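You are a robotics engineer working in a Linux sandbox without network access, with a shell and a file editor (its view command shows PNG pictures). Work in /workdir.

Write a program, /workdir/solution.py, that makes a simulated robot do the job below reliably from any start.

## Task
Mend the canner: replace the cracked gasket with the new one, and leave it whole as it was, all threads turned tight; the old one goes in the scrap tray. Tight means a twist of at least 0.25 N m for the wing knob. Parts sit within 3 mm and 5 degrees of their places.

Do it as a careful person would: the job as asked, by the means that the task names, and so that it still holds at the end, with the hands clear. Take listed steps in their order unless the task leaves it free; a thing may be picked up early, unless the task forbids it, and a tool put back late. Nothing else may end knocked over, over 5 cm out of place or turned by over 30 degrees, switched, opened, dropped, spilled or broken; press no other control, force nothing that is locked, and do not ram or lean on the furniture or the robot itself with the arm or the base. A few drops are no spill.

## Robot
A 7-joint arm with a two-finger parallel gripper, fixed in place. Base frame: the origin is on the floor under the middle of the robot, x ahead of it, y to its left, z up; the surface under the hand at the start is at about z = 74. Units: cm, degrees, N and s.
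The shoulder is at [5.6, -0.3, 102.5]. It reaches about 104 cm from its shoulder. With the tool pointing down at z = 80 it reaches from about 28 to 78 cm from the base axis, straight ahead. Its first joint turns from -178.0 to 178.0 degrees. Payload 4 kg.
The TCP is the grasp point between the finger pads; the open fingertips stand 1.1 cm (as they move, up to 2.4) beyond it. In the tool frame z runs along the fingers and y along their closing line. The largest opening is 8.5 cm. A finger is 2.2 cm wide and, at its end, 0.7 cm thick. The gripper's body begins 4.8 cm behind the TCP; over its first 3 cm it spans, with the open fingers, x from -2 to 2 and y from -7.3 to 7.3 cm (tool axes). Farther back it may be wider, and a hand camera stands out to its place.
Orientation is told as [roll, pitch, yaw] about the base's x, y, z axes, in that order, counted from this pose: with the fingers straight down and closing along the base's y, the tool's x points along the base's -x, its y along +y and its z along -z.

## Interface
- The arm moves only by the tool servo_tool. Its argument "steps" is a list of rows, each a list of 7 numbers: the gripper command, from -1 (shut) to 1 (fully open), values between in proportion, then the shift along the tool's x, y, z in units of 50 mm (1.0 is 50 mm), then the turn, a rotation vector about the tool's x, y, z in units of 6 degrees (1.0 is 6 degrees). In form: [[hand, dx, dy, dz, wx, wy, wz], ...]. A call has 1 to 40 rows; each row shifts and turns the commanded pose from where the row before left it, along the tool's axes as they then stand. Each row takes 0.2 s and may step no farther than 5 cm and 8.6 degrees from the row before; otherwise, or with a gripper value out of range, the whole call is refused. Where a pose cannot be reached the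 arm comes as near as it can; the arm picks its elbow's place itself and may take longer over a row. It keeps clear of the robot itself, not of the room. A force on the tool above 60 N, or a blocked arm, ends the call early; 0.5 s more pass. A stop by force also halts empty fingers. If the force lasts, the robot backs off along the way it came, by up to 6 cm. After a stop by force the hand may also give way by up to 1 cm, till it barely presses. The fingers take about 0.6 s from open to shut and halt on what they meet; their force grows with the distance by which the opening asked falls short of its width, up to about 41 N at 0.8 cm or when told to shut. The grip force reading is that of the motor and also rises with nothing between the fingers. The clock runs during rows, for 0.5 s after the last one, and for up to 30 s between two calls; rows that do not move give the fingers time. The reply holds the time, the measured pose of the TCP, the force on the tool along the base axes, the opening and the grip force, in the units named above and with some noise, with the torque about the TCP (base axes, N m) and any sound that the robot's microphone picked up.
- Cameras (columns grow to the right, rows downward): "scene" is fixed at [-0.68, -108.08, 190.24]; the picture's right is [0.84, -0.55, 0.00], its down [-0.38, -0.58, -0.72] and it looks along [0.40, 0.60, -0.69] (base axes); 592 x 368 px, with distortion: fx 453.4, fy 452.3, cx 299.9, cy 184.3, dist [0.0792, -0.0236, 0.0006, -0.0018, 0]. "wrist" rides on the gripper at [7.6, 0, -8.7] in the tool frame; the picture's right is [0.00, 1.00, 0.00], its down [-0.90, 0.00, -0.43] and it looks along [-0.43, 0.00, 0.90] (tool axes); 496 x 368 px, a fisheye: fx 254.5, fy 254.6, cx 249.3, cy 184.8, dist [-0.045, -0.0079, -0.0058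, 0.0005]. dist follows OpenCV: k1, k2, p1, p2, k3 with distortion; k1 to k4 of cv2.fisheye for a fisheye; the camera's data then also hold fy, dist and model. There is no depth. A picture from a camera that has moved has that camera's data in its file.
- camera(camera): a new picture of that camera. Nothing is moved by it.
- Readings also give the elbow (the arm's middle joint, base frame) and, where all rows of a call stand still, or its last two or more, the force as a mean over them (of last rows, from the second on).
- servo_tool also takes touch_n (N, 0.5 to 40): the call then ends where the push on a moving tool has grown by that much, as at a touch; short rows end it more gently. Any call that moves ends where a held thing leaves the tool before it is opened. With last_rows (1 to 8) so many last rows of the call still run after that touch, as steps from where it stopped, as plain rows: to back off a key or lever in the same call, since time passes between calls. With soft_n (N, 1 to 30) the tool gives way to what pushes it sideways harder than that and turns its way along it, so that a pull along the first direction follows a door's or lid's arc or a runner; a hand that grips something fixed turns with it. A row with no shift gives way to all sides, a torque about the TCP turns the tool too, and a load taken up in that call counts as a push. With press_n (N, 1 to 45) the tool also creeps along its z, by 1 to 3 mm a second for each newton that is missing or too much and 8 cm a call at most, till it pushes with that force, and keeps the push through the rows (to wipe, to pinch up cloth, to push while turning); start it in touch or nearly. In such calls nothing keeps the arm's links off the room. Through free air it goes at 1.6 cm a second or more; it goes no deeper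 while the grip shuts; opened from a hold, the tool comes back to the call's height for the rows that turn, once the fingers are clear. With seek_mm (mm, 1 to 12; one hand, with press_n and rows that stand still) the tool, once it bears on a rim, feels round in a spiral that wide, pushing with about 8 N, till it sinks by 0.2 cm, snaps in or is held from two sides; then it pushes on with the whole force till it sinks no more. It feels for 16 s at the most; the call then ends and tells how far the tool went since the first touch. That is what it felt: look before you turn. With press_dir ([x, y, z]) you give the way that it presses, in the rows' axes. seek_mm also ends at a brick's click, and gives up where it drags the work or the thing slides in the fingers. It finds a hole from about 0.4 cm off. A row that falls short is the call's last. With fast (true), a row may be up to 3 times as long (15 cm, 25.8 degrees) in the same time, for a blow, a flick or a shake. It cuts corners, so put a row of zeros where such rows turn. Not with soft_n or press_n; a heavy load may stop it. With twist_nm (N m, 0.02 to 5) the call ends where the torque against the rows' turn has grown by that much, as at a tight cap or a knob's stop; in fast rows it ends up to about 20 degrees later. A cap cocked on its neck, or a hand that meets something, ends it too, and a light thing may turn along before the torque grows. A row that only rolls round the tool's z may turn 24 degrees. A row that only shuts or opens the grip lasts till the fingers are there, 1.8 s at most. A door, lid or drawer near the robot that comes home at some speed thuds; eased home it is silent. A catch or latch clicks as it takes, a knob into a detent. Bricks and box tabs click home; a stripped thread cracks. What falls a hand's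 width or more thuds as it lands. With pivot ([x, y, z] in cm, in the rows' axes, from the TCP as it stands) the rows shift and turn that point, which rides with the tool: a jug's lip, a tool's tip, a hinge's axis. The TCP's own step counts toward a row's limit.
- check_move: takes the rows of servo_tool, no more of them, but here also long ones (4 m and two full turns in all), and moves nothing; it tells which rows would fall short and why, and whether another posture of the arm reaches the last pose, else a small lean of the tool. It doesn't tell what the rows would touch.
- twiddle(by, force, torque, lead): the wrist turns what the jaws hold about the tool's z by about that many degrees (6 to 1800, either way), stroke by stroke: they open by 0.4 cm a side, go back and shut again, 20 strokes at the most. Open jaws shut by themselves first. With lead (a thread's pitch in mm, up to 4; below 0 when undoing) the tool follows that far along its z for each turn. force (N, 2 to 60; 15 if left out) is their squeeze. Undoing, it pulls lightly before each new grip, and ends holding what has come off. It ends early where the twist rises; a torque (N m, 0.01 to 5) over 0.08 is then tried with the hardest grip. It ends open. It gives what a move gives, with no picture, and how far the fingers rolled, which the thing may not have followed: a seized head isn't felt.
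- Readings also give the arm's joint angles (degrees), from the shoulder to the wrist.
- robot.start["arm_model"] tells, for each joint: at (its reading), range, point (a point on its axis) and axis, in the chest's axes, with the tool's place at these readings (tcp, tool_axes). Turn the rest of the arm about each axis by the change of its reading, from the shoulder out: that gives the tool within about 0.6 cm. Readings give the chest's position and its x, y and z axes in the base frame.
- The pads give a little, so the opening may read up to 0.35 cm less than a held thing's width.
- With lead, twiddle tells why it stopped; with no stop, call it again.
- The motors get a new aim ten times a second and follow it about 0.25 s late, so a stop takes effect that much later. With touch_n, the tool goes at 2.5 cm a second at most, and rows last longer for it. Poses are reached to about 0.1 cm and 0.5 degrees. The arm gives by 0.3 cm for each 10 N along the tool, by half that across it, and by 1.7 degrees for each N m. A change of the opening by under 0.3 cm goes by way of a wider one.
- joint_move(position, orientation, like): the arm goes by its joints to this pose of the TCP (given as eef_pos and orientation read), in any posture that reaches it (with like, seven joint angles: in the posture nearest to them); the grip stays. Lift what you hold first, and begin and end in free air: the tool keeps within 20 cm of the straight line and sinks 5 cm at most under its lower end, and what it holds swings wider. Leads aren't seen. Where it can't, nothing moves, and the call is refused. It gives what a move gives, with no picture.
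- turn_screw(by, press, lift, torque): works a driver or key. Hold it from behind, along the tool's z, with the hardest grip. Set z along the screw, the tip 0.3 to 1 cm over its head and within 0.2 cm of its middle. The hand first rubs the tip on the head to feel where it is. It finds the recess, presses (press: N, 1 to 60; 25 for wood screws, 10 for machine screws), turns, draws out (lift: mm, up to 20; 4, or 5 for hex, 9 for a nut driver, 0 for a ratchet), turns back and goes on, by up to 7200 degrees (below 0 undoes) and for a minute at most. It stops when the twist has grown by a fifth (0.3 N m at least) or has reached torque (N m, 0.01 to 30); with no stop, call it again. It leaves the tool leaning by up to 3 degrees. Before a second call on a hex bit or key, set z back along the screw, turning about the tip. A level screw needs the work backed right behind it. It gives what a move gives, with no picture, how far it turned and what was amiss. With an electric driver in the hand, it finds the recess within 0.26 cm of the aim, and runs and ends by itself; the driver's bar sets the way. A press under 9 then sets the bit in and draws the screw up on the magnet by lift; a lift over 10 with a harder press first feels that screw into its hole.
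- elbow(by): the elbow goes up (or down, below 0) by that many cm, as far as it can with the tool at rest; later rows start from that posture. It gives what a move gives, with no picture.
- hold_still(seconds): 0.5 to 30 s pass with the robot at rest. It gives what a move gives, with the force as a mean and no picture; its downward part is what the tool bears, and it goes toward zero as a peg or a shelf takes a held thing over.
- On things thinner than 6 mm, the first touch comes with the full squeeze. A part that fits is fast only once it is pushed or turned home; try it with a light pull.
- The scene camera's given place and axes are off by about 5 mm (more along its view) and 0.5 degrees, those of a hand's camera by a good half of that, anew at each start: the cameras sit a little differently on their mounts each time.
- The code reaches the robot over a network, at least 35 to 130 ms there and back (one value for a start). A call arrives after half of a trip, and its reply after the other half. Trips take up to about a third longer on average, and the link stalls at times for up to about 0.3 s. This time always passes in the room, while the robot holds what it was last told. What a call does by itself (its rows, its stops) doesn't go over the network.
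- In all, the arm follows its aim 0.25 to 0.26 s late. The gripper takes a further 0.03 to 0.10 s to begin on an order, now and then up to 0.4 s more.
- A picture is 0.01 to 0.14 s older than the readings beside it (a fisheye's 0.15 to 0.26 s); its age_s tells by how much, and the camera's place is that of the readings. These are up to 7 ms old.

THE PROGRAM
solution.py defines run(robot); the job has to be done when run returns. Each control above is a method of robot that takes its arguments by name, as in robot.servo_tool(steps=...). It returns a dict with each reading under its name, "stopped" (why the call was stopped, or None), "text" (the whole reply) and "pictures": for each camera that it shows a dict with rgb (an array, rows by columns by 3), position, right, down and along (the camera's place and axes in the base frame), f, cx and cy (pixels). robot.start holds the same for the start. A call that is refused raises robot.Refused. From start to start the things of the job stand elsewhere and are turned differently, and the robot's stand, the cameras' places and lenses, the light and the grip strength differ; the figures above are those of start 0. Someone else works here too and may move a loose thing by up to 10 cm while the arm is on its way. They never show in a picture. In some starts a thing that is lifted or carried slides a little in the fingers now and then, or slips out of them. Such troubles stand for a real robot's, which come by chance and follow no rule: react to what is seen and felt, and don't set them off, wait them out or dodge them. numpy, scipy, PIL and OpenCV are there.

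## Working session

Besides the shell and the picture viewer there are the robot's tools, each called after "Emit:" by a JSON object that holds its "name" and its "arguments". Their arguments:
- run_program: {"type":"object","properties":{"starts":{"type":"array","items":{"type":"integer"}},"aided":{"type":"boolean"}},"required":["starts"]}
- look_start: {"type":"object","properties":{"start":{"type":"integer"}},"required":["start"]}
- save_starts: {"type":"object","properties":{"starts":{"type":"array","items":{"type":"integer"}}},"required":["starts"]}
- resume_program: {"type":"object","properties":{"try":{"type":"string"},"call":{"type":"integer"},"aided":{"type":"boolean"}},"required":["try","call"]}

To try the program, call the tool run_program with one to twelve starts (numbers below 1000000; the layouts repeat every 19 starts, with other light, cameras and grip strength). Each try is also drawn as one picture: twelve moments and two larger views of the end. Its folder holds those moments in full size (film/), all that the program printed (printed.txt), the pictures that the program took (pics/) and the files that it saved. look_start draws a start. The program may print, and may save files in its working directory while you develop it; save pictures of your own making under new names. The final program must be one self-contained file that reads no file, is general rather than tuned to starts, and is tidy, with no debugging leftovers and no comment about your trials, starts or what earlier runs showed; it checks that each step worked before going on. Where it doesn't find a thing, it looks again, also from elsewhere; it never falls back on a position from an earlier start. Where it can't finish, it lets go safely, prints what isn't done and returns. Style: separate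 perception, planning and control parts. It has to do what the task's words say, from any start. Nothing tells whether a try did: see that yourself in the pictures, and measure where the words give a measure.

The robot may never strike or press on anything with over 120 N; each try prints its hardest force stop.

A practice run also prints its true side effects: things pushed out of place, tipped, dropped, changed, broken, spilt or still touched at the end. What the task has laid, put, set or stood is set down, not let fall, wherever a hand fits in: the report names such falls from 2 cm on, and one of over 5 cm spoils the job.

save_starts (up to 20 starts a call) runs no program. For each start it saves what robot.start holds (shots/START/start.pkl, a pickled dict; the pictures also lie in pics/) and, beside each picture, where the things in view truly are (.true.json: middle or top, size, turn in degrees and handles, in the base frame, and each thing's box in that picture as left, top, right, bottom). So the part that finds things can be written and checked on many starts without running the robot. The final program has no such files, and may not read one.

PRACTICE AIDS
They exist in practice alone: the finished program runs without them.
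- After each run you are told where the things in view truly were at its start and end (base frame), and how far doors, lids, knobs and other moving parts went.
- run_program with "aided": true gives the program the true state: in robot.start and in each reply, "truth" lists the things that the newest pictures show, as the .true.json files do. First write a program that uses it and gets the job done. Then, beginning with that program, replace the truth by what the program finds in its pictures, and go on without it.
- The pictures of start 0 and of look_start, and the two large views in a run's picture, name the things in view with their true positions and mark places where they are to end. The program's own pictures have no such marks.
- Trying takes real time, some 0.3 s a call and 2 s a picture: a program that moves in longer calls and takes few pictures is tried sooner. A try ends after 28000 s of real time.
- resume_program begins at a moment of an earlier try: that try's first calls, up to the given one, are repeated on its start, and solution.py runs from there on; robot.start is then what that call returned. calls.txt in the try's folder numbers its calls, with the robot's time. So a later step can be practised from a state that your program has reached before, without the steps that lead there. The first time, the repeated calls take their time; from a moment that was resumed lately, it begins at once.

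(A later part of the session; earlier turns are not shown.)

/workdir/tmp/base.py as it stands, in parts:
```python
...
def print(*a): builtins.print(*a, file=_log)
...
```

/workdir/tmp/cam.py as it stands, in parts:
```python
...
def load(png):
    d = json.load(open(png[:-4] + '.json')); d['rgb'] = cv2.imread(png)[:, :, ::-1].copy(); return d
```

```bash
cd /workdir && grep -v TRUE runs/017_start1/log.txt | grep -v "= search" | cut -c1-200 | sed -n 1,150p | grep -v "fit_outline"
```

```text
STEP draw the canner within reach at call 0 t=0.0
> draw_canner_near
  > survey
    #1 se1 t=0.8 p=[37.08,-6.21,115.6] o=[0.0,0.0,0.0] F=[0.4,-0.3,1.9] mF=[0.14,-0.07,-0.39] T=[0.01,0.01,0.04] w=8.52 g=0.0 NEW {'mean force', "joints allow a turn about the tool's z of"}
    #2 se26 t=5.5 p=[44.19,-26.71,119.03] o=[-11.6,16.8,143.0] F=[-0.2,0.0,-0.5] T=[0.03,0.02,0.0] w=8.52 g=0.0 NEW {'out of reach, approached as far as the arm can'}
    #3 v1  NEW {'taken'}
    #4 se9 t=7.9 p=[55.58,-9.5,123.19] o=[-11.7,16.8,142.9] F=[0.3,0.8,0.0] mF=[0.23,0.33,-0.27] T=[0.0,0.04,-0.02] w=8.52 g=0.1 
    #5 v2  
    #6 se9 t=10.2 p=[66.55,7.14,126.98] o=[-11.5,16.8,143.0] F=[0.6,0.2,-0.5] T=[-0.01,0.05,-0.02] w=8.52 g=0.1 
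    #7 v3  
    #8 se9 t=11.3 p=[66.51,7.21,127.04] o=[-11.7,16.8,142.9] F=[-1.3,0.2,0.7] T=[0.01,-0.01,-0.04] w=8.52 g=0.1 
    #9 v4  
  > locate_canner
    > locate lid [-90 90]
      #10 se22 t=15.6 p=[66.13,-9.36,122.89] o=[-1.6,18.6,173.8] F=[-0.1,0.2,0.1] T=[-0.01,-0.01,-0.03] w=8.52 g=0.0 
      #11 v5  
      #12 se11 t=19.9 p=[66.16,-9.44,122.87] o=[1.5,-18.6,-5.8] F=[-0.2,0.0,0.2] mF=[0.1,0.22,0.14] T=[-0.03,-0.01,0.04] w=8.52 g=0.0 
      #13 v6  
    < locate [71.01,-10.12,88.7,-84.51,0.,0.]
  < locate_canner [71.01,-10.12,87.5,-84.51,0.,0.]
  = plan_work_place -> [54.,-17.,87.5,-84.51,0.,0.] 
  > slide_canner [54.,-17.,87.5,-84.51,0.,0.] tolerance=0.90
    > take lid [71.01,-10.12,95.75,95.49,0.,0.]
      > close_in [71.01,-10.12,95.75,95.49,0.,0.] 5.00
        #14 se9 t=22.9 p=[66.99,-9.28,119.18] o=[-0.6,-19.0,8.5] F=[0.2,0.3,0.8] mF=[0.27,0.04,-0.15] T=[0.05,-0.03,0.01] w=5.02 g=0.1 
        #15 se9 touch_n=6 t=25.4 p=[68.51,-9.05,114.96] o=[-0.6,-19.0,8.5] F=[0.6,-0.9,-0.1] T=[0.02,-0.02,0.0] w=5.02 g=0.0 
        #16 se28 t=31.5 p=[72.2,-10.44,102.0] o=[-1.6,-19.0,11.9] F=[-0.7,-0.2,0.8] T=[0.03,-0.02,0.02] w=5.02 g=0.0 
        #17 se9 t=33.9 p=[73.8,-9.36,97.83] o=[-2.7,-19.0,15.3] F=[1.1,-0.6,0.0] T=[0.03,-0.01,0.0] w=5.05 g=0.0 
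      < close_in True
      #18 se1 t=35.0 p=[73.8,-9.36,97.83] o=[-2.7,-19.0,15.3] F=[-0.6,-1.1,-0.8] mF=[0.12,0.11,-0.05] T=[-0.03,-0.01,-0.01] w=0.01 g=35.5 
      > let_go 5.00
        #19 se6 t=37.2 p=[72.41,-9.53,102.15] o=[-2.7,-19.0,15.3] F=[0.5,-0.9,0.0] T=[-0.01,0.01,0.05] w=5.06 g=0.1 
    < take False
    > locate_canner
      > locate lid [-90 90]
        #20 se14 t=40.5 p=[66.33,-10.61,122.81] o=[-1.7,-19.0,-3.6] F=[-0.1,0.8,-1.3] mF=[0.05,-0.13,-0.31] T=[0.03,-0.02,-0.02] w=8.53 g=0.1 
        #21 v7  
        #22 se11 t=44.8 p=[66.34,-10.59,122.79] o=[1.5,19.0,176.3] F=[-0.4,0.5,-0.3] mF=[-0.1,0.04,-0.26] T=[0.01,0.0,-0.02] w=8.53 g=0.1 
        #23 v8  
      < locate [71.03,-10.35,88.7,-85.7,0.,0.]
    < locate_canner [71.03,-10.35,87.5,-85.7,0.,0.]
    > take lid [71.03,-10.35,95.75,94.3,0.,0.]
      > close_in [71.03,-10.35,95.75,94.3,0.,0.] 5.00
        #24 se28 t=51.5 p=[66.61,-9.17,118.93] o=[-1.1,-18.9,9.4] F=[0.7,-0.2,0.0] mF=[-0.1,0.05,-0.03] T=[-0.03,-0.04,0.01] w=5.04 g=0.0 
        #25 se9 touch_n=6 t=54.0 p=[68.1,-8.97,114.65] o=[-1.1,-18.9,9.4] F=[0.4,-0.2,0.2] T=[0.01,-0.02,-0.01] w=5.04 g=0.0 
        #26 se27 t=60.0 p=[71.7,-10.58,101.87] o=[-2.0,-19.0,12.2] F=[0.1,-0.5,1.2] T=[0.0,0.01,0.02] w=5.04 g=0.1 
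        #27 se9 t=62.3 p=[73.23,-9.9,97.85] o=[-3.1,-19.0,15.5] F=[-0.2,0.0,-0.6] T=[-0.02,-0.01,0.04] w=5.04 g=0.1 
      < close_in True
      #28 se1 t=63.5 p=[73.26,-9.9,97.88] o=[-3.1,-18.9,15.5] F=[-0.4,-0.2,-0.3] mF=[0.05,0.22,-0.1] T=[0.03,0.0,0.0] w=0.0 g=35.7 
      > let_go 5.00
        #29 se6 t=65.6 p=[71.81,-10.17,102.06] o=[-3.1,-19.0,15.5] F=[0.9,0.4,-0.3] T=[-0.02,0.02,0.0] w=5.03 g=0.0 
    < take False
    > locate_canner
      > locate lid [-90 90]
        #30 se14 t=69.0 p=[65.74,-10.01,122.61] o=[-0.3,-18.5,-4.4] F=[-0.6,-0.6,-0.8] mF=[-0.08,0.24,0.13] T=[0.01,0.0,0.0] w=8.55 g=0.0 
        #31 v9  
        #32 se11 t=73.2 p=[65.78,-9.97,122.5] o=[0.4,18.8,175.6] F=[-0.4,0.0,-0.8] mF=[-0.11,0.08,0.12] T=[-0.01,0.0,-0.03] w=8.55 g=0.1 
        #33 v10  
      < locate [71.,-10.31,88.7,-85.4,0.,0.]
    < locate_canner [71.,-10.31,87.5,-85.4,0.,0.]
    > take lid [71.,-10.31,95.75,94.6,0.,0.]
      > close_in [71.,-10.31,95.75,94.6,0.,0.] 5.00
        #34 se28 t=79.9 p=[66.81,-9.08,118.8] o=[-1.3,-18.9,9.7] F=[0.5,0.4,-0.3] mF=[-0.14,-0.22,0.15] T=[0.0,0.01,-0.03] w=5.06 g=0.1 
        #35 se9 touch_n=6 t=82.4 p=[68.23,-8.88,114.55] o=[-1.3,-18.9,9.7] F=[0.1,-0.2,0.2] T=[0.01,0.02,-0.03] w=5.06 g=0.1 
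        #36 se27 t=88.5 p=[71.78,-10.47,101.8] o=[-2.1,-18.9,12.7] F=[0.1,-0.1,1.4] T=[-0.06,0.0,-0.02] w=5.06 g=0.0 
        #37 se9 t=90.9 p=[73.17,-9.82,97.81] o=[-3.2,-18.8,16.0] F=[-0.4,0.1,-0.3] T=[-0.01,0.0,-0.01] w=5.06 g=0.0 
      < close_in True
      #38 se1 t=92.0 p=[73.19,-9.78,97.79] o=[-3.2,-18.8,16.0] F=[-1.3,0.7,0.3] mF=[-0.01,-0.22,0.24] T=[-0.02,-0.03,0.01] w=0.0 g=34.8 
      > let_go 5.00
        #39 se6 t=94.2 p=[71.75,-9.93,102.12] o=[-3.2,-18.9,16.0] F=[-0.2,1.0,0.5] T=[0.03,0.0,0.0] w=4.97 g=0.0 
    < take False
    > locate_canner
      > locate lid [-90 90]
        #40 se14 t=97.6 p=[66.07,-9.93,122.43] o=[-0.5,-18.6,-4.6] F=[-0.7,-0.6,0.5] mF=[0.29,0.16,0.14] T=[0.03,-0.01,-0.02] w=8.55 g=0.1 
        #41 v11  
        #42 se11 t=101.8 p=[66.08,-9.94,122.42] o=[0.5,18.7,175.6] F=[-0.3,0.1,0.5] mF=[-0.24,0.44,0.61] T=[0.01,-0.02,-0.01] w=8.55 g=0.1 
        #43 v12  
      < locate [71.01,-10.02,88.7,-84.55,0.,0.]
    < locate_canner [71.01,-10.02,87.5,-84.55,0.,0.]
    > take lid [71.01,-10.02,95.75,95.45,0.,0.]
      > close_in [71.01,-10.02,95.75,95.45,0.,0.] 5.00
        #44 se28 t=108.5 p=[67.15,-9.0,118.86] o=[-1.5,-18.8,10.5] F=[0.0,-0.6,-0.6] mF=[0.22,-0.33,-0.21] T=[-0.04,-0.01,0.01] w=5.05 g=0.1 
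        #45 se9 touch_n=6 t=111.0 p=[68.6,-8.89,114.59] o=[-1.5,-18.8,10.5] F=[0.0,-0.2,0.2] T=[0.05,-0.02,0.0] w=5.05 g=0.1 
        #46 se27 t=117.1 p=[72.18,-10.24,101.81] o=[-2.4,-18.7,13.4] F=[0.1,-0.5,0.4] T=[0.03,0.0,0.02] w=5.05 g=0.0 
        #47 se9 t=119.5 p=[73.63,-9.29,97.88] o=[-3.5,-18.7,16.5] F=[0.1,-1.9,0.1] T=[0.02,-0.04,-0.02] w=4.99 g=0.1 
      < close_in True
      #48 se1 t=120.7 p=[73.62,-9.19,97.86] o=[-3.4,-18.7,16.5] F=[-0.7,0.2,-0.5] mF=[0.0,-0.3,0.32] T=[0.02,0.01,0.03] w=0.0 g=35.7 
      > let_go 5.00
        #49 se6 t=122.8 p=[72.13,-9.45,102.13] o=[-3.4,-18.7,16.5] F=[-0.2,0.5,0.7] T=[-0.04,-0.02,0.02] w=5.04 g=0.0 
    < take False
    > locate_canner
      > locate lid [-90 90]
        #50 se14 t=126.2 p=[66.49,-10.38,122.51] o=[-1.3,-18.8,-3.6] F=[-0.6,0.3,0.1] mF=[0.15,0.23,-0.07] T=[0.0,-0.03,0.01] w=8.54 g=0.0 
        #51 v13  
        #52 se11 t=130.4 p=[66.49,-10.34,122.52] o=[1.3,18.7,176.0] F=[-0.1,0.5,0.2] mF=[0.32,0.16,-0.17] T=[-0.01,-0.01,0.0] w=8.54 g=0.0 
        #53 v14  
      < locate [71.02,-10.06,88.7,-84.42,0.,0.]
    < locate_canner [71.02,-10.06,87.5,-84.42,0.,0.]
  < slide_canner False
  > survey
    #54 se5 t=131.9 p=[65.79,-10.33,123.98] o=[2.9,18.9,176.3] F=[-0.1,-0.4,-0.4] T=[0.0,0.0,-0.02] w=8.54 g=0.0 
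    #55 se14 t=135.2 p=[38.23,12.98,128.93] o=[-20.9,21.1,87.1] F=[-0.7,0.7,-0.7] mF=[-0.26,0.4,0.38] T=[0.0,0.04,-0.01] w=8.54 g=0.1 
    #56 v15  
    #57 se9 t=138.6 p=[51.74,13.95,133.63] o=[-21.4,20.7,87.0] F=[0.5,-0.1,-0.4] T=[0.03,0.01,-0.02] w=8.54 g=0.1 
    #58 v16  
    #59 se9 t=139.4 p=[52.4,13.98,133.66] o=[-22.0,21.0,86.8] F=[-0.2,0.4,0.3] T=[0.0,0.04,0.01] w=8.54 g=0.0 
    #60 v17  
    #61 se9 t=140.4 p=[52.81,13.94,133.71] o=[-22.2,20.9,87.0] F=[-0.1,-1.0,0.6] T=[0.02,0.02,-0.02] w=8.54 g=0.1 
    #62 v18  
    #63 se1 t=142.1 p=[52.82,13.93,133.74] o=[-22.2,20.9,87.0] F=[0.4,0.5,-0.3] mF=[-0.04,-0.01,-0.27] T=[-0.01,0.0,0.0] w=8.54 g=0.1 
    #64 se6 t=142.8 p=[53.06,14.14,133.73] o=[-22.7,20.8,86.8] F=[-0.9,0.1,-1.1] T=[-0.03,0.01,-0.01] w=8.54 g=0.2 
    #65 v19  
    #66 se9 t=145.3 p=[33.5,12.35,126.25] o=[-22.8,20.8,86.8] F=[0.3,-0.2,0.4] mF=[-0.45,-0.11,0.04] T=[0.01,-0.04,0.03] w=8.54 g=0.0 
    #67 v20  
    #68 se9 t=146.9 p=[20.26,10.97,121.15] o=[-23.0,20.8,86.8] F=[0.0,1.0,-0.7] T=[-0.02,0.0,0.02] w=8.54 g=0.2 
    #69 v21  
    #70 se9 t=147.7 p=[20.27,10.97,121.15] o=[-22.7,20.8,86.8] F=[-0.5,0.4,0.0] T=[0.01,0.0,0.0] w=8.54 g=0.1 
    #71 v22  
    #72 se1 t=151.1 p=[20.27,10.97,121.15] o=[-22.7,20.8,86.8] F=[-0.4,-0.9,1.0] mF=[-0.48,-0.03,-0.47] T=[0.04,-0.01,-0.01] w=8.54 g=0.0 
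    #73 se16 t=155.3 p=[56.9,7.88,134.46] o=[-22.9,20.8,86.8] F=[-0.6,-0.1,-0.1] T=[-0.01,-0.01,-0.01] w=8.54 g=0.1 
    #74 v23  
    #75 se9 t=157.8 p=[37.39,6.0,126.91] o=[-23.0,20.8,86.8] F=[-0.5,-0.1,0.0] mF=[-0.39,0.19,0.19] T=[-0.01,0.01,0.01] w=8.54 g=0.0 
    #76 v24  
    #77 se9 t=160.2 p=[17.81,4.18,119.17] o=[-23.0,20.8,86.8] F=[-0.2,0.2,-0.7] mF=[-0.2,0.07,-0.17] T=[-0.01,0.0,0.01] w=8.54 g=0.0 
    #78 v25  
    #79 se9 t=161.2 p=[15.33,3.93,118.05] o=[-23.0,20.8,86.8] F=[-1.0,0.2,-0.2] T=[0.03,-0.01,0.01] w=8.54 g=0.1 
    #80 v26  
  = plan_work_place -> [56.,25.,87.5,-124.63,0.,0.] (0.6s)
  > slide_canner [56.,25.,87.5,-124.63,0.,0.] tolerance=0.90
    > take lid [71.16,-10.09,95.75,275.37,0.,0.]
      > close_in [71.16,-10.09,95.75,275.37,0.,0.] 5.00
        #81 se23 t=167.9 p=[51.55,-12.76,109.29] o=[-0.3,21.4,-168.8] F=[1.4,0.2,-0.3] mF=[0.22,0.26,-0.25] T=[0.0,-0.01,0.0] w=5.04 g=0.1 
        #82 se9 touch_n=6 t=170.4 p=[53.15,-12.41,105.03] o=[-0.3,21.4,-168.8] F=[1.1,0.5,0.5] T=[-0.02,0.03,0.04] w=5.04 g=0.1 
        #83 se29 t=176.8 p=[58.34,-24.3,99.08] o=[0.5,21.3,-165.5] F=[1.0,-0.1,0.3] T=[0.04,-0.01,0.01] w=5.04 g=0.1 
        #84 se28 t=182.9 p=[69.36,-32.1,100.18] o=[1.9,21.0,-162.0] F=[-0.2,0.7,-0.4] T=[-0.03,0.0,-0.01] w=5.04 g=0.1 
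      < close_in True
```

```bash
cd /workdir && grep -v TRUE runs/017_start2/log.txt | grep -v "= search" | cut -c1-200 | grep -v "fit_outline" | head -90; cat tmp/dev.py | head -60
```

```text
STEP draw the canner within reach at call 0 t=0.0
> draw_canner_near
  > survey
    #1 se1 t=0.8 p=[37.39,-27.95,119.02] o=[0.0,0.0,0.0] F=[-0.3,-0.3,0.2] mF=[0.05,-0.3,0.28] T=[0.02,0.03,-0.01] w=8.51 g=0.1 NEW {'mean force', "joints allow a turn about the tool's z of"}
    #2 se26 t=6.6 p=[46.09,-31.93,119.97] o=[-0.1,25.0,-179.9] F=[-0.2,0.6,0.3] mF=[0.0,-0.14,0.08] T=[0.02,0.0,-0.01] w=8.51 g=0.0 
    #3 v1  NEW {'taken'}
    #4 se9 t=9.2 p=[45.99,-11.05,119.99] o=[0.0,25.0,-179.9] F=[-0.1,0.4,-0.6] mF=[0.13,0.4,0.07] T=[0.0,0.0,-0.01] w=8.51 g=0.2 
    #5 v2  
    #6 se9 t=11.8 p=[45.98,9.95,119.96] o=[0.0,25.0,-179.9] F=[-0.2,-0.2,0.3] mF=[-0.26,-0.13,0.12] T=[0.01,0.0,0.0] w=8.51 g=0.0 
    #7 v3  
    #8 se9 t=14.4 p=[45.89,31.04,119.94] o=[0.0,25.0,-179.9] F=[-0.6,0.0,-0.5] mF=[0.26,0.12,-0.07] T=[0.03,0.01,0.0] w=8.51 g=0.0 
    #9 v4  
  > locate_canner
    > locate lid [-90 90]
      #10 se20 t=21.2 p=[68.89,16.72,104.04] o=[-1.5,0.3,104.8] F=[0.1,-1.3,-0.3] mF=[0.03,-0.16,0.21] T=[0.01,0.03,-0.01] w=8.51 g=0.1 
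      #11 v5  
      #12 se11 t=25.5 p=[68.84,16.8,103.97] o=[1.4,0.0,-74.9] F=[-0.3,0.8,-0.3] mF=[0.1,-0.3,-0.15] T=[0.01,-0.02,0.01] w=8.51 g=0.1 
      #13 v6  
    < locate [69.54,17.51,88.7,-93.21,0.,0.]
  < locate_canner [69.54,17.51,87.5,-93.21,0.,0.]
  = plan_work_place -> [48.,31.,87.5,-93.21,0.,0.] (0.7s)
  > slide_canner [48.,31.,87.5,-93.21,0.,0.] tolerance=0.90
    > take lid [69.54,17.51,95.75,266.79,0.,0.]
      > close_in [69.54,17.51,95.75,266.79,0.,0.] 5.00
        #14 se10 t=29.4 p=[69.5,17.53,100.23] o=[0.1,0.0,-93.3] F=[0.2,0.8,0.1] mF=[0.16,-0.28,-0.11] T=[0.01,-0.01,0.02] w=5.0 g=0.2 
        #15 se9 touch_n=6 t=32.0 p=[69.54,17.55,95.75] o=[0.2,0.0,-93.3] F=[0.0,0.1,-0.5] T=[0.0,-0.02,-0.01] w=5.0 g=0.0 
      < close_in True
      #16 se1 t=33.2 p=[69.41,17.6,95.8] o=[0.0,0.0,-93.9] F=[-4.8,-1.1,0.6] mF=[-2.7,-0.45,0.2] T=[-0.07,0.09,-0.41] w=2.18 g=28.8 
    < take True
    > drag [[69.54,17.51,95.75,266.79,0.,0.],
[58.77,24.26,95.75,266.79,0.,0.],
[48.,31.,95.75,266.79,0.,0.]]
      #17 se2 t=34.3 p=[69.41,17.6,95.8] o=[-0.1,0.1,-93.9] F=[-4.2,-0.1,-3.0] T=[-0.02,-0.02,-0.53] w=2.18 g=29.0 
      #18 se28 touch_n=25 t=45.2 p=[48.1,30.7,95.86] o=[0.2,-0.3,-93.2] F=[5.2,-3.2,-4.0] T=[-0.11,0.01,0.04] w=2.18 g=28.5 
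      #19 se1 t=46.0 p=[48.11,30.71,95.86] o=[0.1,-0.3,-93.2] F=[3.1,-7.5,-4.6] T=[-0.03,-0.01,0.06] w=2.18 g=28.6 
      #20 se1 t=46.8 p=[48.02,30.9,95.89] o=[0.1,-0.6,-93.3] F=[3.7,-6.0,-4.5] T=[-0.08,-0.1,-0.02] w=2.18 g=28.6 
      #21 se1 t=47.6 p=[48.02,30.9,95.89] o=[0.1,-0.6,-93.3] F=[3.4,-8.2,1.8] T=[-0.21,0.08,0.05] w=2.18 g=28.6 
      > let_go 5.00
        #22 se6 t=50.1 p=[47.66,31.43,100.18] o=[0.3,-0.1,-92.8] F=[0.1,-0.7,0.6] T=[0.0,0.0,0.02] w=5.04 g=0.1 
    > locate_canner
      > locate lid [-90 90]
        #23 se13 t=53.3 p=[47.52,31.4,104.0] o=[-0.2,0.0,-53.2] F=[1.0,-0.8,-0.5] mF=[-0.11,-0.1,0.17] T=[-0.01,-0.02,0.0] w=8.56 g=0.0 
        #24 v7  
        #25 se11 t=56.7 p=[47.53,31.45,103.99] o=[0.0,-0.1,127.0] F=[0.2,-0.2,-0.4] mF=[-0.19,-0.25,0.06] T=[0.01,0.01,-0.01] w=8.56 g=0.0 
        #26 v8  
      < locate [48.09,29.91,88.7,-92.16,0.,0.]
    < locate_canner [48.09,29.91,87.5,-92.16,0.,0.]
    > take lid [48.09,29.91,95.75,267.84,0.,0.]
      > close_in [48.09,29.91,95.75,267.84,0.,0.] 5.00
        #27 se25 t=63.0 p=[47.89,29.9,100.26] o=[0.2,-0.2,-92.2] F=[-0.5,0.5,-0.1] mF=[0.03,0.15,-0.31] T=[-0.01,0.03,0.02] w=5.03 g=0.1 
        #28 se9 touch_n=6 t=65.6 p=[47.87,29.92,95.73] o=[0.2,-0.2,-92.3] F=[0.3,-1.1,-0.4] T=[0.02,-0.01,0.0] w=5.03 g=0.1 
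        #29 se1 t=66.4 p=[48.01,29.9,95.71] o=[0.2,-0.2,-92.3] F=[0.0,-0.2,-0.6] T=[-0.02,0.0,0.0] w=5.03 g=0.0 
        #30 se1 t=67.3 p=[48.11,29.88,95.79] o=[0.1,-0.2,-91.8] F=[-0.3,0.0,-0.1] T=[0.01,-0.06,0.0] w=5.03 g=0.1 
      < close_in True
      #31 se1 t=68.5 p=[48.02,29.91,95.8] o=[0.1,-0.2,-92.4] F=[-2.0,-0.6,0.9] mF=[-1.49,-0.27,0.12] T=[-0.05,0.06,-0.37] w=2.2 g=28.7 
    < take True
    > drag [[48.09,29.91,95.75,267.84,0.,0.],
[48.04,30.46,95.75,267.31,0.,0.],
[48.,31.,95.75,266.79,0.,0.]]
      #32 se2 t=69.5 p=[48.07,29.82,95.8] o=[0.0,-0.3,-92.2] F=[-1.0,0.7,-9.3] T=[0.04,-0.09,-0.28] w=2.2 g=28.8 
      #33 se6 touch_n=25 t=71.4 p=[48.06,30.53,95.84] o=[0.0,-0.7,-93.3] F=[0.0,-5.7,-8.5] T=[-0.22,-0.11,-0.03] w=2.2 g=28.6 
      #34 se1 t=72.2 p=[48.03,30.89,95.83] o=[0.0,-0.5,-93.3] F=[-0.7,-6.9,-6.9] T=[-0.16,0.11,0.09] w=2.2 g=28.4 
      #35 se1 t=73.1 p=[48.03,30.89,95.83] o=[0.0,-0.5,-93.4] F=[0.1,-7.6,-7.3] T=[-0.25,0.13,0.03] w=2.2 g=28.6 
      #36 se1 t=73.9 p=[48.03,30.9,95.83] o=[0.0,-0.5,-93.4] F=[-0.4,-8.0,-0.1] T=[-0.19,0.06,0.02] w=2.2 g=28.9 
      > let_go 5.00
        #37 se6 t=76.3 p=[47.74,31.36,100.3] o=[0.3,0.1,-92.9] F=[0.8,-0.1,-0.4] T=[0.0,-0.01,0.02] w=5.03 g=0.1 
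    > locate_canner
      > locate lid [-90 90]
        #38 se12 t=79.4 p=[47.54,31.38,103.97] o=[0.1,-0.1,-53.3] F=[0.3,1.0,0.6] mF=[-0.06,0.56,0.09] T=[0.04,-0.02,-0.05] w=8.53 g=0.0 
        #39 v9  
        #40 se11 t=83.5 p=[47.49,31.36,103.97] o=[-0.1,0.0,126.9] F=[0.0,0.3,-0.3] mF=[0.0,0.14,0.05] T=[0.0,0.02,0.04] w=8.53 g=0.1 
        #41 v10  
      < locate [48.12,30.77,88.7,-92.51,0.,0.]
    < locate_canner [48.12,30.77,87.5,-92.51,0.,0.]
  < slide_canner True
  #42 se22 t=89.2 p=[47.91,30.75,102.17] o=[0.1,-0.2,-114.1] F=[0.1,0.4,-0.6] mF=[0.35,-0.17,-0.17] T=[0.0,0.0,0.02] w=8.53 g=0.0 
  #43 v11  
  #44 se9 t=92.1 p=[47.97,30.79,109.69] o=[0.1,0.2,-173.9] F=[-0.1,0.0,0.2] mF=[0.11,0.2,-0.06] T=[0.03,0.02,-0.01] w=8.53 g=0.0 
  #45 v12  
MOUNT [ 0.26  0.44 -1.15  0.07  0.19 -0.06] gains [0.95 1.   1.08]
STEP take the knobs off at call 45 t=92.1
> take_knobs_off
  > survey
    #46 se1 t=93.2 p=[47.97,30.79,109.7] o=[0.1,0.2,-173.8] F=[-0.7,-0.4,0.0] mF=[-0.13,-0.61,-0.02] T=[0.0,0.04,-0.02] w=8.53 g=0.1 
    #47 se7 t=95.2 p=[45.82,31.01,119.91] o=[0.0,24.9,180.0] F=[0.4,0.9,-0.2] mF=[-0.05,0.01,0.12] T=[-0.03,0.0,-0.01] w=8.53 g=0.0 
    #48 v13  
    #49 se9 t=98.0 p=[45.84,10.07,120.09] o=[-0.1,25.1,-179.9] F=[1.0,-0.5,0.3] mF=[-0.37,-0.29,0.03] T=[-0.05,0.02,0.01] w=8.53 g=0.1 
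    #50 v14  
    #51 se9 t=100.5 p=[45.92,-10.94,120.01] o=[-0.1,25.0,-179.9] F=[0.1,0.2,0.5] mF=[0.08,-0.08,0.06] T=[0.02,-0.02,-0.03] w=8.53 g=0.0 
    #52 v15  
import sys, glob, pickle, json, os, time
import numpy as np
np.set_printoptions(precision=2, suppress=True, linewidth=200)
G = {}
for f in sorted(glob.glob('/workdir/src/[a-e]_*.py')): exec(compile(open(f).read(), f, 'exec'), G)
globals().update({k: v for k, v in G.items() if not k.startswith('__')})
def hand_of(s):
    R = Rotation.from_euler('xyz', s['orientation'], degrees=True).as_matrix()
    return pose_of(s['eef_pos'], R, 180)
def V(path, optics):
    r = pickle.load(open(f'/workdir/runs/{path}.pkl', 'rb'))
    pic = r['pictures']['wrist']
    if 'state' in r: h, w = hand_of(r['state']), r['state']['opening']
    else: h, w = hand_from_pic(pic), 8.5
    v = View(pic, optics, h, w); v.truth = r.get('truth', []); return v
def hand_from_pic(pic):
    A = np.array([pic['right'], pic['down'], pic['along']]); T = np.array([[0, 1, 0], [-0.9032, 0, -0.4293], [-0.4293, 0, 0.9032]])
    R = Rotation.from_matrix(A.T @ T).as_matrix()
    return pose_of(np.array(pic['position']) - R @ [7.6, 0, -8.7], R @ TOOL_DOWN, 180)
def tr(v, name):
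    return [np.array([*t['centre'], t['yaw']]) for t in v.truth if t['name'] == name]
def save(ims, cols, path='/workdir/tmp/a.png', sc=1):
    ims = [np.clip(i if i.ndim == 3 else np.dstack([i * 255] * 3), 0, 255).astype(np.uint8) for i in ims]
    h = max(i.shape[0] for i in ims); w = max(i.shape[1] for i in ims)
    ims = [cv2.copyMakeBorder(i, 0, h - i.shape[0], 0, w - i.shape[1], 0) for i in ims]
    while len(ims) % cols: ims.append(ims[0] * 0)
    im = np.vstack([np.hstack(ims[i:i + cols]) for i in range(0, len(ims), cols)])
    if sc != 1: im = cv2.resize(im, None, fx=sc, fy=sc, interpolation=cv2.INTER_AREA if sc < 1 else cv2.INTER_CUBIC)
    cv2.imwrite(path, im[:, :, ::-1])
def classes(v):
    im = np.dstack([v.map('red') * 255 + v.map('yellow') * 230 + v.map('metal') * 170, v.map('yellow') * 230 + v.map('metal') * 170 + v.map('dark') * 60, v.map('blue') * 220 + v.map('metal') * 170])
    return im * (0.4 + 0.6 * v.clear[..., None])
def outlined(v):
    im = v.map('rgb').copy(); e = cv2.morphologyEx(v.clear, cv2.MORPH_GRADIENT, np.ones((2, 2))) > 0; im[e] = (0, 255, 0); return im
```

```bash
cd /workdir && grep -v TRUE runs/017_start2/log.txt | cut -c1-200 | sed -n '/#52 /,/#59 /p' | grep -v "= search"; python3 - <<'E'
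import pickle
for s in range(19):
    d=pickle.load(open(f'shots/{s}/start.pkl','rb'))
    print(s,d['eef_pos'],d['orientation'],d['joint angles'],d['elbow'])
for j in d['arm_model']['joints'] if 'joints' in d['arm_model'] else d['arm_model'].items(): print(j)
print({k:v for k,v in d['arm_model'].items() if k!='joints'})
for n in range(13,20):
    r=pickle.load(open(f'runs/017_start2/v{n}.pkl','rb'))['state']; print(n,r['eef_pos'],r['orientation'],r['joint angles'],r['elbow'], r.get("joints allow a turn about the tool's z of"))
r=pickle.load(open(f'runs/017_start1/v1.pkl','rb'))['state']; print(r['text']); print({k:v for k,v in r.items() if k not in('text','pictures')})
E
```

```text
    #52 v15  
    #53 se9 t=103.2 p=[45.95,-32.03,119.95] o=[-0.1,25.0,-179.9] F=[-0.6,-1.2,-0.2] mF=[0.19,-0.39,0.08] T=[0.04,-0.02,0.02] w=8.53 g=0.1 
    #54 v16  
    = fit_outline [v13 v14 v15 v16] Outline [48.12,30.77,88.7,-92.51,0.,0.] [1 1 0 4 0 0] [0.90 0.60 0.40 0.25] -> Fit([48.04,31.33,88.7,-93.44,0.,0.] sup=0.82) 
    = fit_outline [v13 v14 v15 v16] Outline [40.9,4.2,74.,0.,0.,0.] [1 1 0 0 0 0] -> Fit([40.71,4.12,74.,0.,0.,0.] sup=0.98) 
    = fit_outline [v13 v14 v15 v16] Outline [39.84,-43.86,74.,0.,0.,0.] [1 1 0 4 0 0] [1.20 0.70 0.40] -> Fit([39.92,-43.59,74.,1.59,0.,0.] sup=0.94) 
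  > stud 0
    > locate_canner
      > locate lid [-90 90]
        #55 se26 t=108.6 p=[47.67,22.87,119.93] o=[-2.4,2.5,133.5] F=[-0.5,-0.5,0.7] T=[0.04,0.01,-0.01] w=8.53 g=0.0 NEW {'out of reach, approached as far as the arm can'}
        #56 v17  
        #57 se11 t=113.1 p=[47.62,22.73,120.01] o=[2.6,-2.1,-46.3] F=[-0.4,-0.4,0.6] mF=[-0.14,0.1,-0.02] T=[-0.02,-0.01,0.0] w=8.53 g=0.0 
        #58 v18  
        = fit_outline [v17 v18] Outline [48.04,31.33,88.7,-93.44,0.,0.] [1 1 0 4 0 0] [0.90 0.60 0.40 0.25] -> Fit([48.05,31.35,88.7,-93.28,0.,0.] sup=0.82) 
      < locate [48.05,31.35,88.7,-93.28,0.,0.]
    < locate_canner [48.05,31.35,87.5,-93.28,0.,0.]
  < stud .
  = plan_knob_rest first knob [61.43,30.59,89.6,0.,0.,0.] -> [32.,51.,74.,315.,0.,0.] 
  > unscrew
    > _reach_round_knob middle=135
      #59 se35 t=115.2 p=[48.25,22.72,119.97] o=[3.4,-1.8,-58.1] F=[-0.6,-0.5,-0.1] T=[0.01,-0.02,0.0] w=6.41 g=0.2 
0 [24.09, -28.92, 112.8] [0.0, 0.0, 0.0] [-56.8, 3.6, 1.5, 87.7, -0.1, 88.7, -121.7] [7.06, -2.51, 144.81]
1 [37.08, -6.21, 115.6] [0.0, 0.0, 0.0] [-125.3, -27.0, -71.9, 84.5, -26.3, 103.1, -130.9] [16.65, 16.63, 139.6]
2 [37.38, -27.96, 119.02] [0.0, 0.0, 0.0] [-37.1, 15.5, 7.2, 61.7, -2.0, 102.9, -136.4] [14.71, -7.16, 143.15]
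3 [36.45, 9.43, 119.27] [0.0, -0.1, -0.1] [121.0, -19.3, 76.2, 79.9, 19.4, 104.0, 139.3] [13.87, -10.87, 142.29]
4 [43.2, -15.77, 112.8] [0.0, 0.0, 0.0] [-1.3, 12.7, 28.9, 78.2, -6.1, 90.6, -150.5] [15.57, -0.91, 143.55]
5 [34.83, 14.23, 121.4] [0.0, 0.0, 0.0] [25.6, 2.3, -0.5, 73.2, 0.0, 104.4, 153.9] [7.82, 0.35, 144.54]
6 [37.11, -26.28, 112.82] [0.0, 0.0, 0.0] [-21.7, 12.9, 24.8, 77.5, -5.4, 90.7, -134.1] [14.62, -4.73, 143.55]
7 [36.59, 27.84, 117.61] [0.0, 0.0, 0.0] [42.4, 14.3, 0.4, 66.1, -0.1, 99.7, 137.9] [14.06, 6.52, 143.27]
8 [43.46, 4.47, 115.24] [0.0, -0.1, -0.1] [128.7, -27.3, 88.0, 79.2, 27.8, 100.4, 144.5] [18.66, -13.7, 140.18]
9 [37.6, 1.86, 121.57] [0.0, -0.1, -0.1] [115.9, -27.0, 69.5, 75.2, 27.4, 112.4, 142.5] [14.89, -16.12, 140.32]
10 [36.54, 9.11, 120.84] [0.1, -0.1, -0.1] [121.9, -18.9, 77.1, 76.6, 19.3, 106.8, 140.3] [13.81, -10.48, 142.53]
11 [27.03, -26.16, 120.07] [0.0, 0.0, 0.0] [-27.1, 3.5, 26.9, 74.8, -1.6, 102.1, -126.4] [8.35, -2.02, 144.55]
12 [39.54, 23.52, 118.17] [0.0, 0.0, 0.0] [27.1, 14.3, -11.2, 65.3, 2.8, 100.7, 142.5] [15.22, 4.38, 143.29]
13 [20.09, -31.79, 112.81] [0.0, 0.0, 0.0] [-65.5, 4.5, 0.9, 86.7, -0.1, 88.8, -113.6] [6.89, -3.26, 144.46]
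14 [42.68, 15.94, 118.56] [0.0, 0.0, 0.0] [1.8, 14.9, -31.2, 65.7, 7.8, 101.4, 149.4] [16.2, -0.45, 143.14]
15 [33.43, 17.27, 117.29] [0.0, 0.0, 0.0] [21.4, 2.0, -11.0, 81.3, 0.4, 96.7, 147.6] [7.56, 0.04, 144.52]
16 [38.54, 25.05, 114.93] [0.0, 0.0, 0.0] [35.5, 13.5, -2.6, 72.0, 0.6, 94.5, 142.0] [14.39, 5.42, 143.37]
17 [37.59, -2.44, 112.77] [0.0, -0.1, -0.1] [101.6, -27.8, 70.9, 92.7, 26.4, 96.3, 150.1] [10.83, -18.49, 139.91]
18 [37.22, -5.72, 116.47] [0.0, -0.1, 0.0] [-124.3, -25.9, -72.6, 82.8, -25.5, 104.0, -133.1] [15.85, 16.18, 140.11]
('at', [-124.27, -25.9, -72.6, 82.77, -25.48, 103.95, -133.07])
('range', [[-175.0, 175.0], [-126.0, 126.0], [-175.0, 175.0], [2.0, 145.0], [-175.0, 175.0], [-117.0, 117.0], [-175.0, 175.0]])
('point', [[6.0, 0.0, -12.84], [5.56, 0.3, 0.0], [10.2, 8.25, 18.93], [15.84, 16.19, 37.59], [30.13, 1.78, 42.38], [37.16, -5.72, 44.95], [37.2, -5.72, 28.21]])
('axis', [[0.0, 0.0, 1.0], [0.8264, -0.5631, 0.0], [-0.2459, -0.3609, -0.8996], [0.7306, 0.5409, -0.4168], [-0.6629, 0.7083, -0.2427], [0.73, 0.6834, 0.0006], [-0.0015, 0.0008, 1.0]])
('slides', [False, False, False, False, False, False, False])
('tcp', [37.22, -5.73, 14.0])
('tool_axes', [[-1.0, -0.0007, -0.0015], [-0.0007, 1.0, -0.0008], [0.0015, -0.0008, -1.0]])
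{'at': [-124.27, -25.9, -72.6, 82.77, -25.48, 103.95, -133.07], 'range': [[-175.0, 175.0], [-126.0, 126.0], [-175.0, 175.0], [2.0, 145.0], [-175.0, 175.0], [-117.0, 117.0], [-175.0, 175.0]], 'point': [[6.0, 0.0, -12.84], [5.56, 0.3, 0.0], [10.2, 8.25, 18.93], [15.84, 16.19, 37.59], [30.13, 1.78, 42.38], [37.16, -5.72, 44.95], [37.2, -5.72, 28.21]], 'axis': [[0.0, 0.0, 1.0], [0.8264, -0.5631, 0.0], [-0.2459, -0.3609, -0.8996], [0.7306, 0.5409, -0.4168], [-0.6629, 0.7083, -0.2427], [0.73, 0.6834, 0.0006], [-0.0015, 0.0008, 1.0]], 'slides': [False, False, False, False, False, False, False], 'tcp': [37.22, -5.73, 14.0], 'tool_axes': [[-1.0, -0.0007, -0.0015], [-0.0007, 1.0, -0.0008], [0.0015, -0.0008, -1.0]]}
13 [45.82, 31.01, 119.91] [0.0, 24.9, 180.0] [95.6, 23.8, 77.8, 69.6, -13.6, 81.2, -24.5] [5.14, 17.6, 140.76] [180.0, -220.0]
14 [45.84, 10.07, 120.09] [-0.1, 25.1, -179.9] [129.6, 11.2, 127.3, 88.4, -7.7, 73.3, -3.1] [1.94, 7.68, 143.66] [50.0, -180.0]
15 [45.92, -10.94, 120.01] [-0.1, 25.0, -179.9] [122.4, 4.7, 152.7, 87.4, -15.0, 75.1, 31.2] [5.66, 4.08, 144.52] [210.0, -140.0]
16 [45.95, -32.03, 119.95] [-0.1, 25.0, -179.9] [103.1, -16.4, 145.1, 67.4, -8.2, 81.1, 44.6] [10.3, -10.87, 143.01] [220.0, -180.0]
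17 [47.67, 22.87, 119.93] [-2.4, 2.5, 133.5] [175.5, -39.0, 90.7, 52.0, 48.9, 116.5, -103.8] [31.97, -0.87, 135.79] [70.0, -280.0]
18 [47.62, 22.73, 120.01] [2.6, -2.1, -46.3] [175.1, -40.1, 87.6, 52.2, 50.7, 117.4, 75.3] [32.65, -1.44, 135.03] [250.0, -100.0]
19 [48.25, 22.72, 119.97] [3.4, -1.8, -58.1] [175.3, -40.4, 87.7, 51.6, 51.7, 117.4, 64.1] [32.83, -0.85, 134.83] [240.0, -110.0]
clock: 5.5
eef_pos: [44.19, -26.71, 119.03]
orientation: [-11.6, 16.8, 143.0]
wrist_force: [-0.2, 0.0, -0.5]
ft_torque: [0.03, 0.02, 0.0]
opening: 8.52
finger_force: 0.0
joint angles: [-175.1, -28.2, -88.6, 71.6, -49.6, 100.9, 37.2]
elbow: [26.23, 2.9, 139.17]
out of reach, approached as far as the arm can: row 20 (row 20: joint 1 at its end (1 is at the shoulder); short by 1.4 cm and 8.0 degrees)
joints allow a turn about the tool's z of: [210.0, -140.0]
chest position: [0.0, 0.01, 102.5]
chest axes: [[1.0, 0.0, 0.0], [0.0, 1.0, 0.0], [0.0, 0.0, 1.0]]
{'stopped': None, 'clock': 5.5, 'eef_pos': [44.19, -26.71, 119.03], 'orientation': [-11.6, 16.8, 143.0], 'wrist_force': [-0.2, 0.0, -0.5], 'ft_torque': [0.03, 0.02, 0.0], 'opening': 8.52, 'finger_force': 0.0, 'joint angles': [-175.1, -28.2, -88.6, 71.6, -49.6, 100.9, 37.2], 'elbow': [26.23, 2.9, 139.17], 'out of reach, approached as far as the arm can': 'row 20 (row 20: joint 1 at its end (1 is at the shoulder); short by 1.4 cm and 8.0 degrees)', "joints allow a turn about the tool's z of": [210.0, -140.0], 'chest position': [0.0, 0.01, 102.5], 'chest axes': [[1.0, 0.0, 0.0], [0.0, 1.0, 0.0], [0.0, 0.0, 1.0]]}
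```

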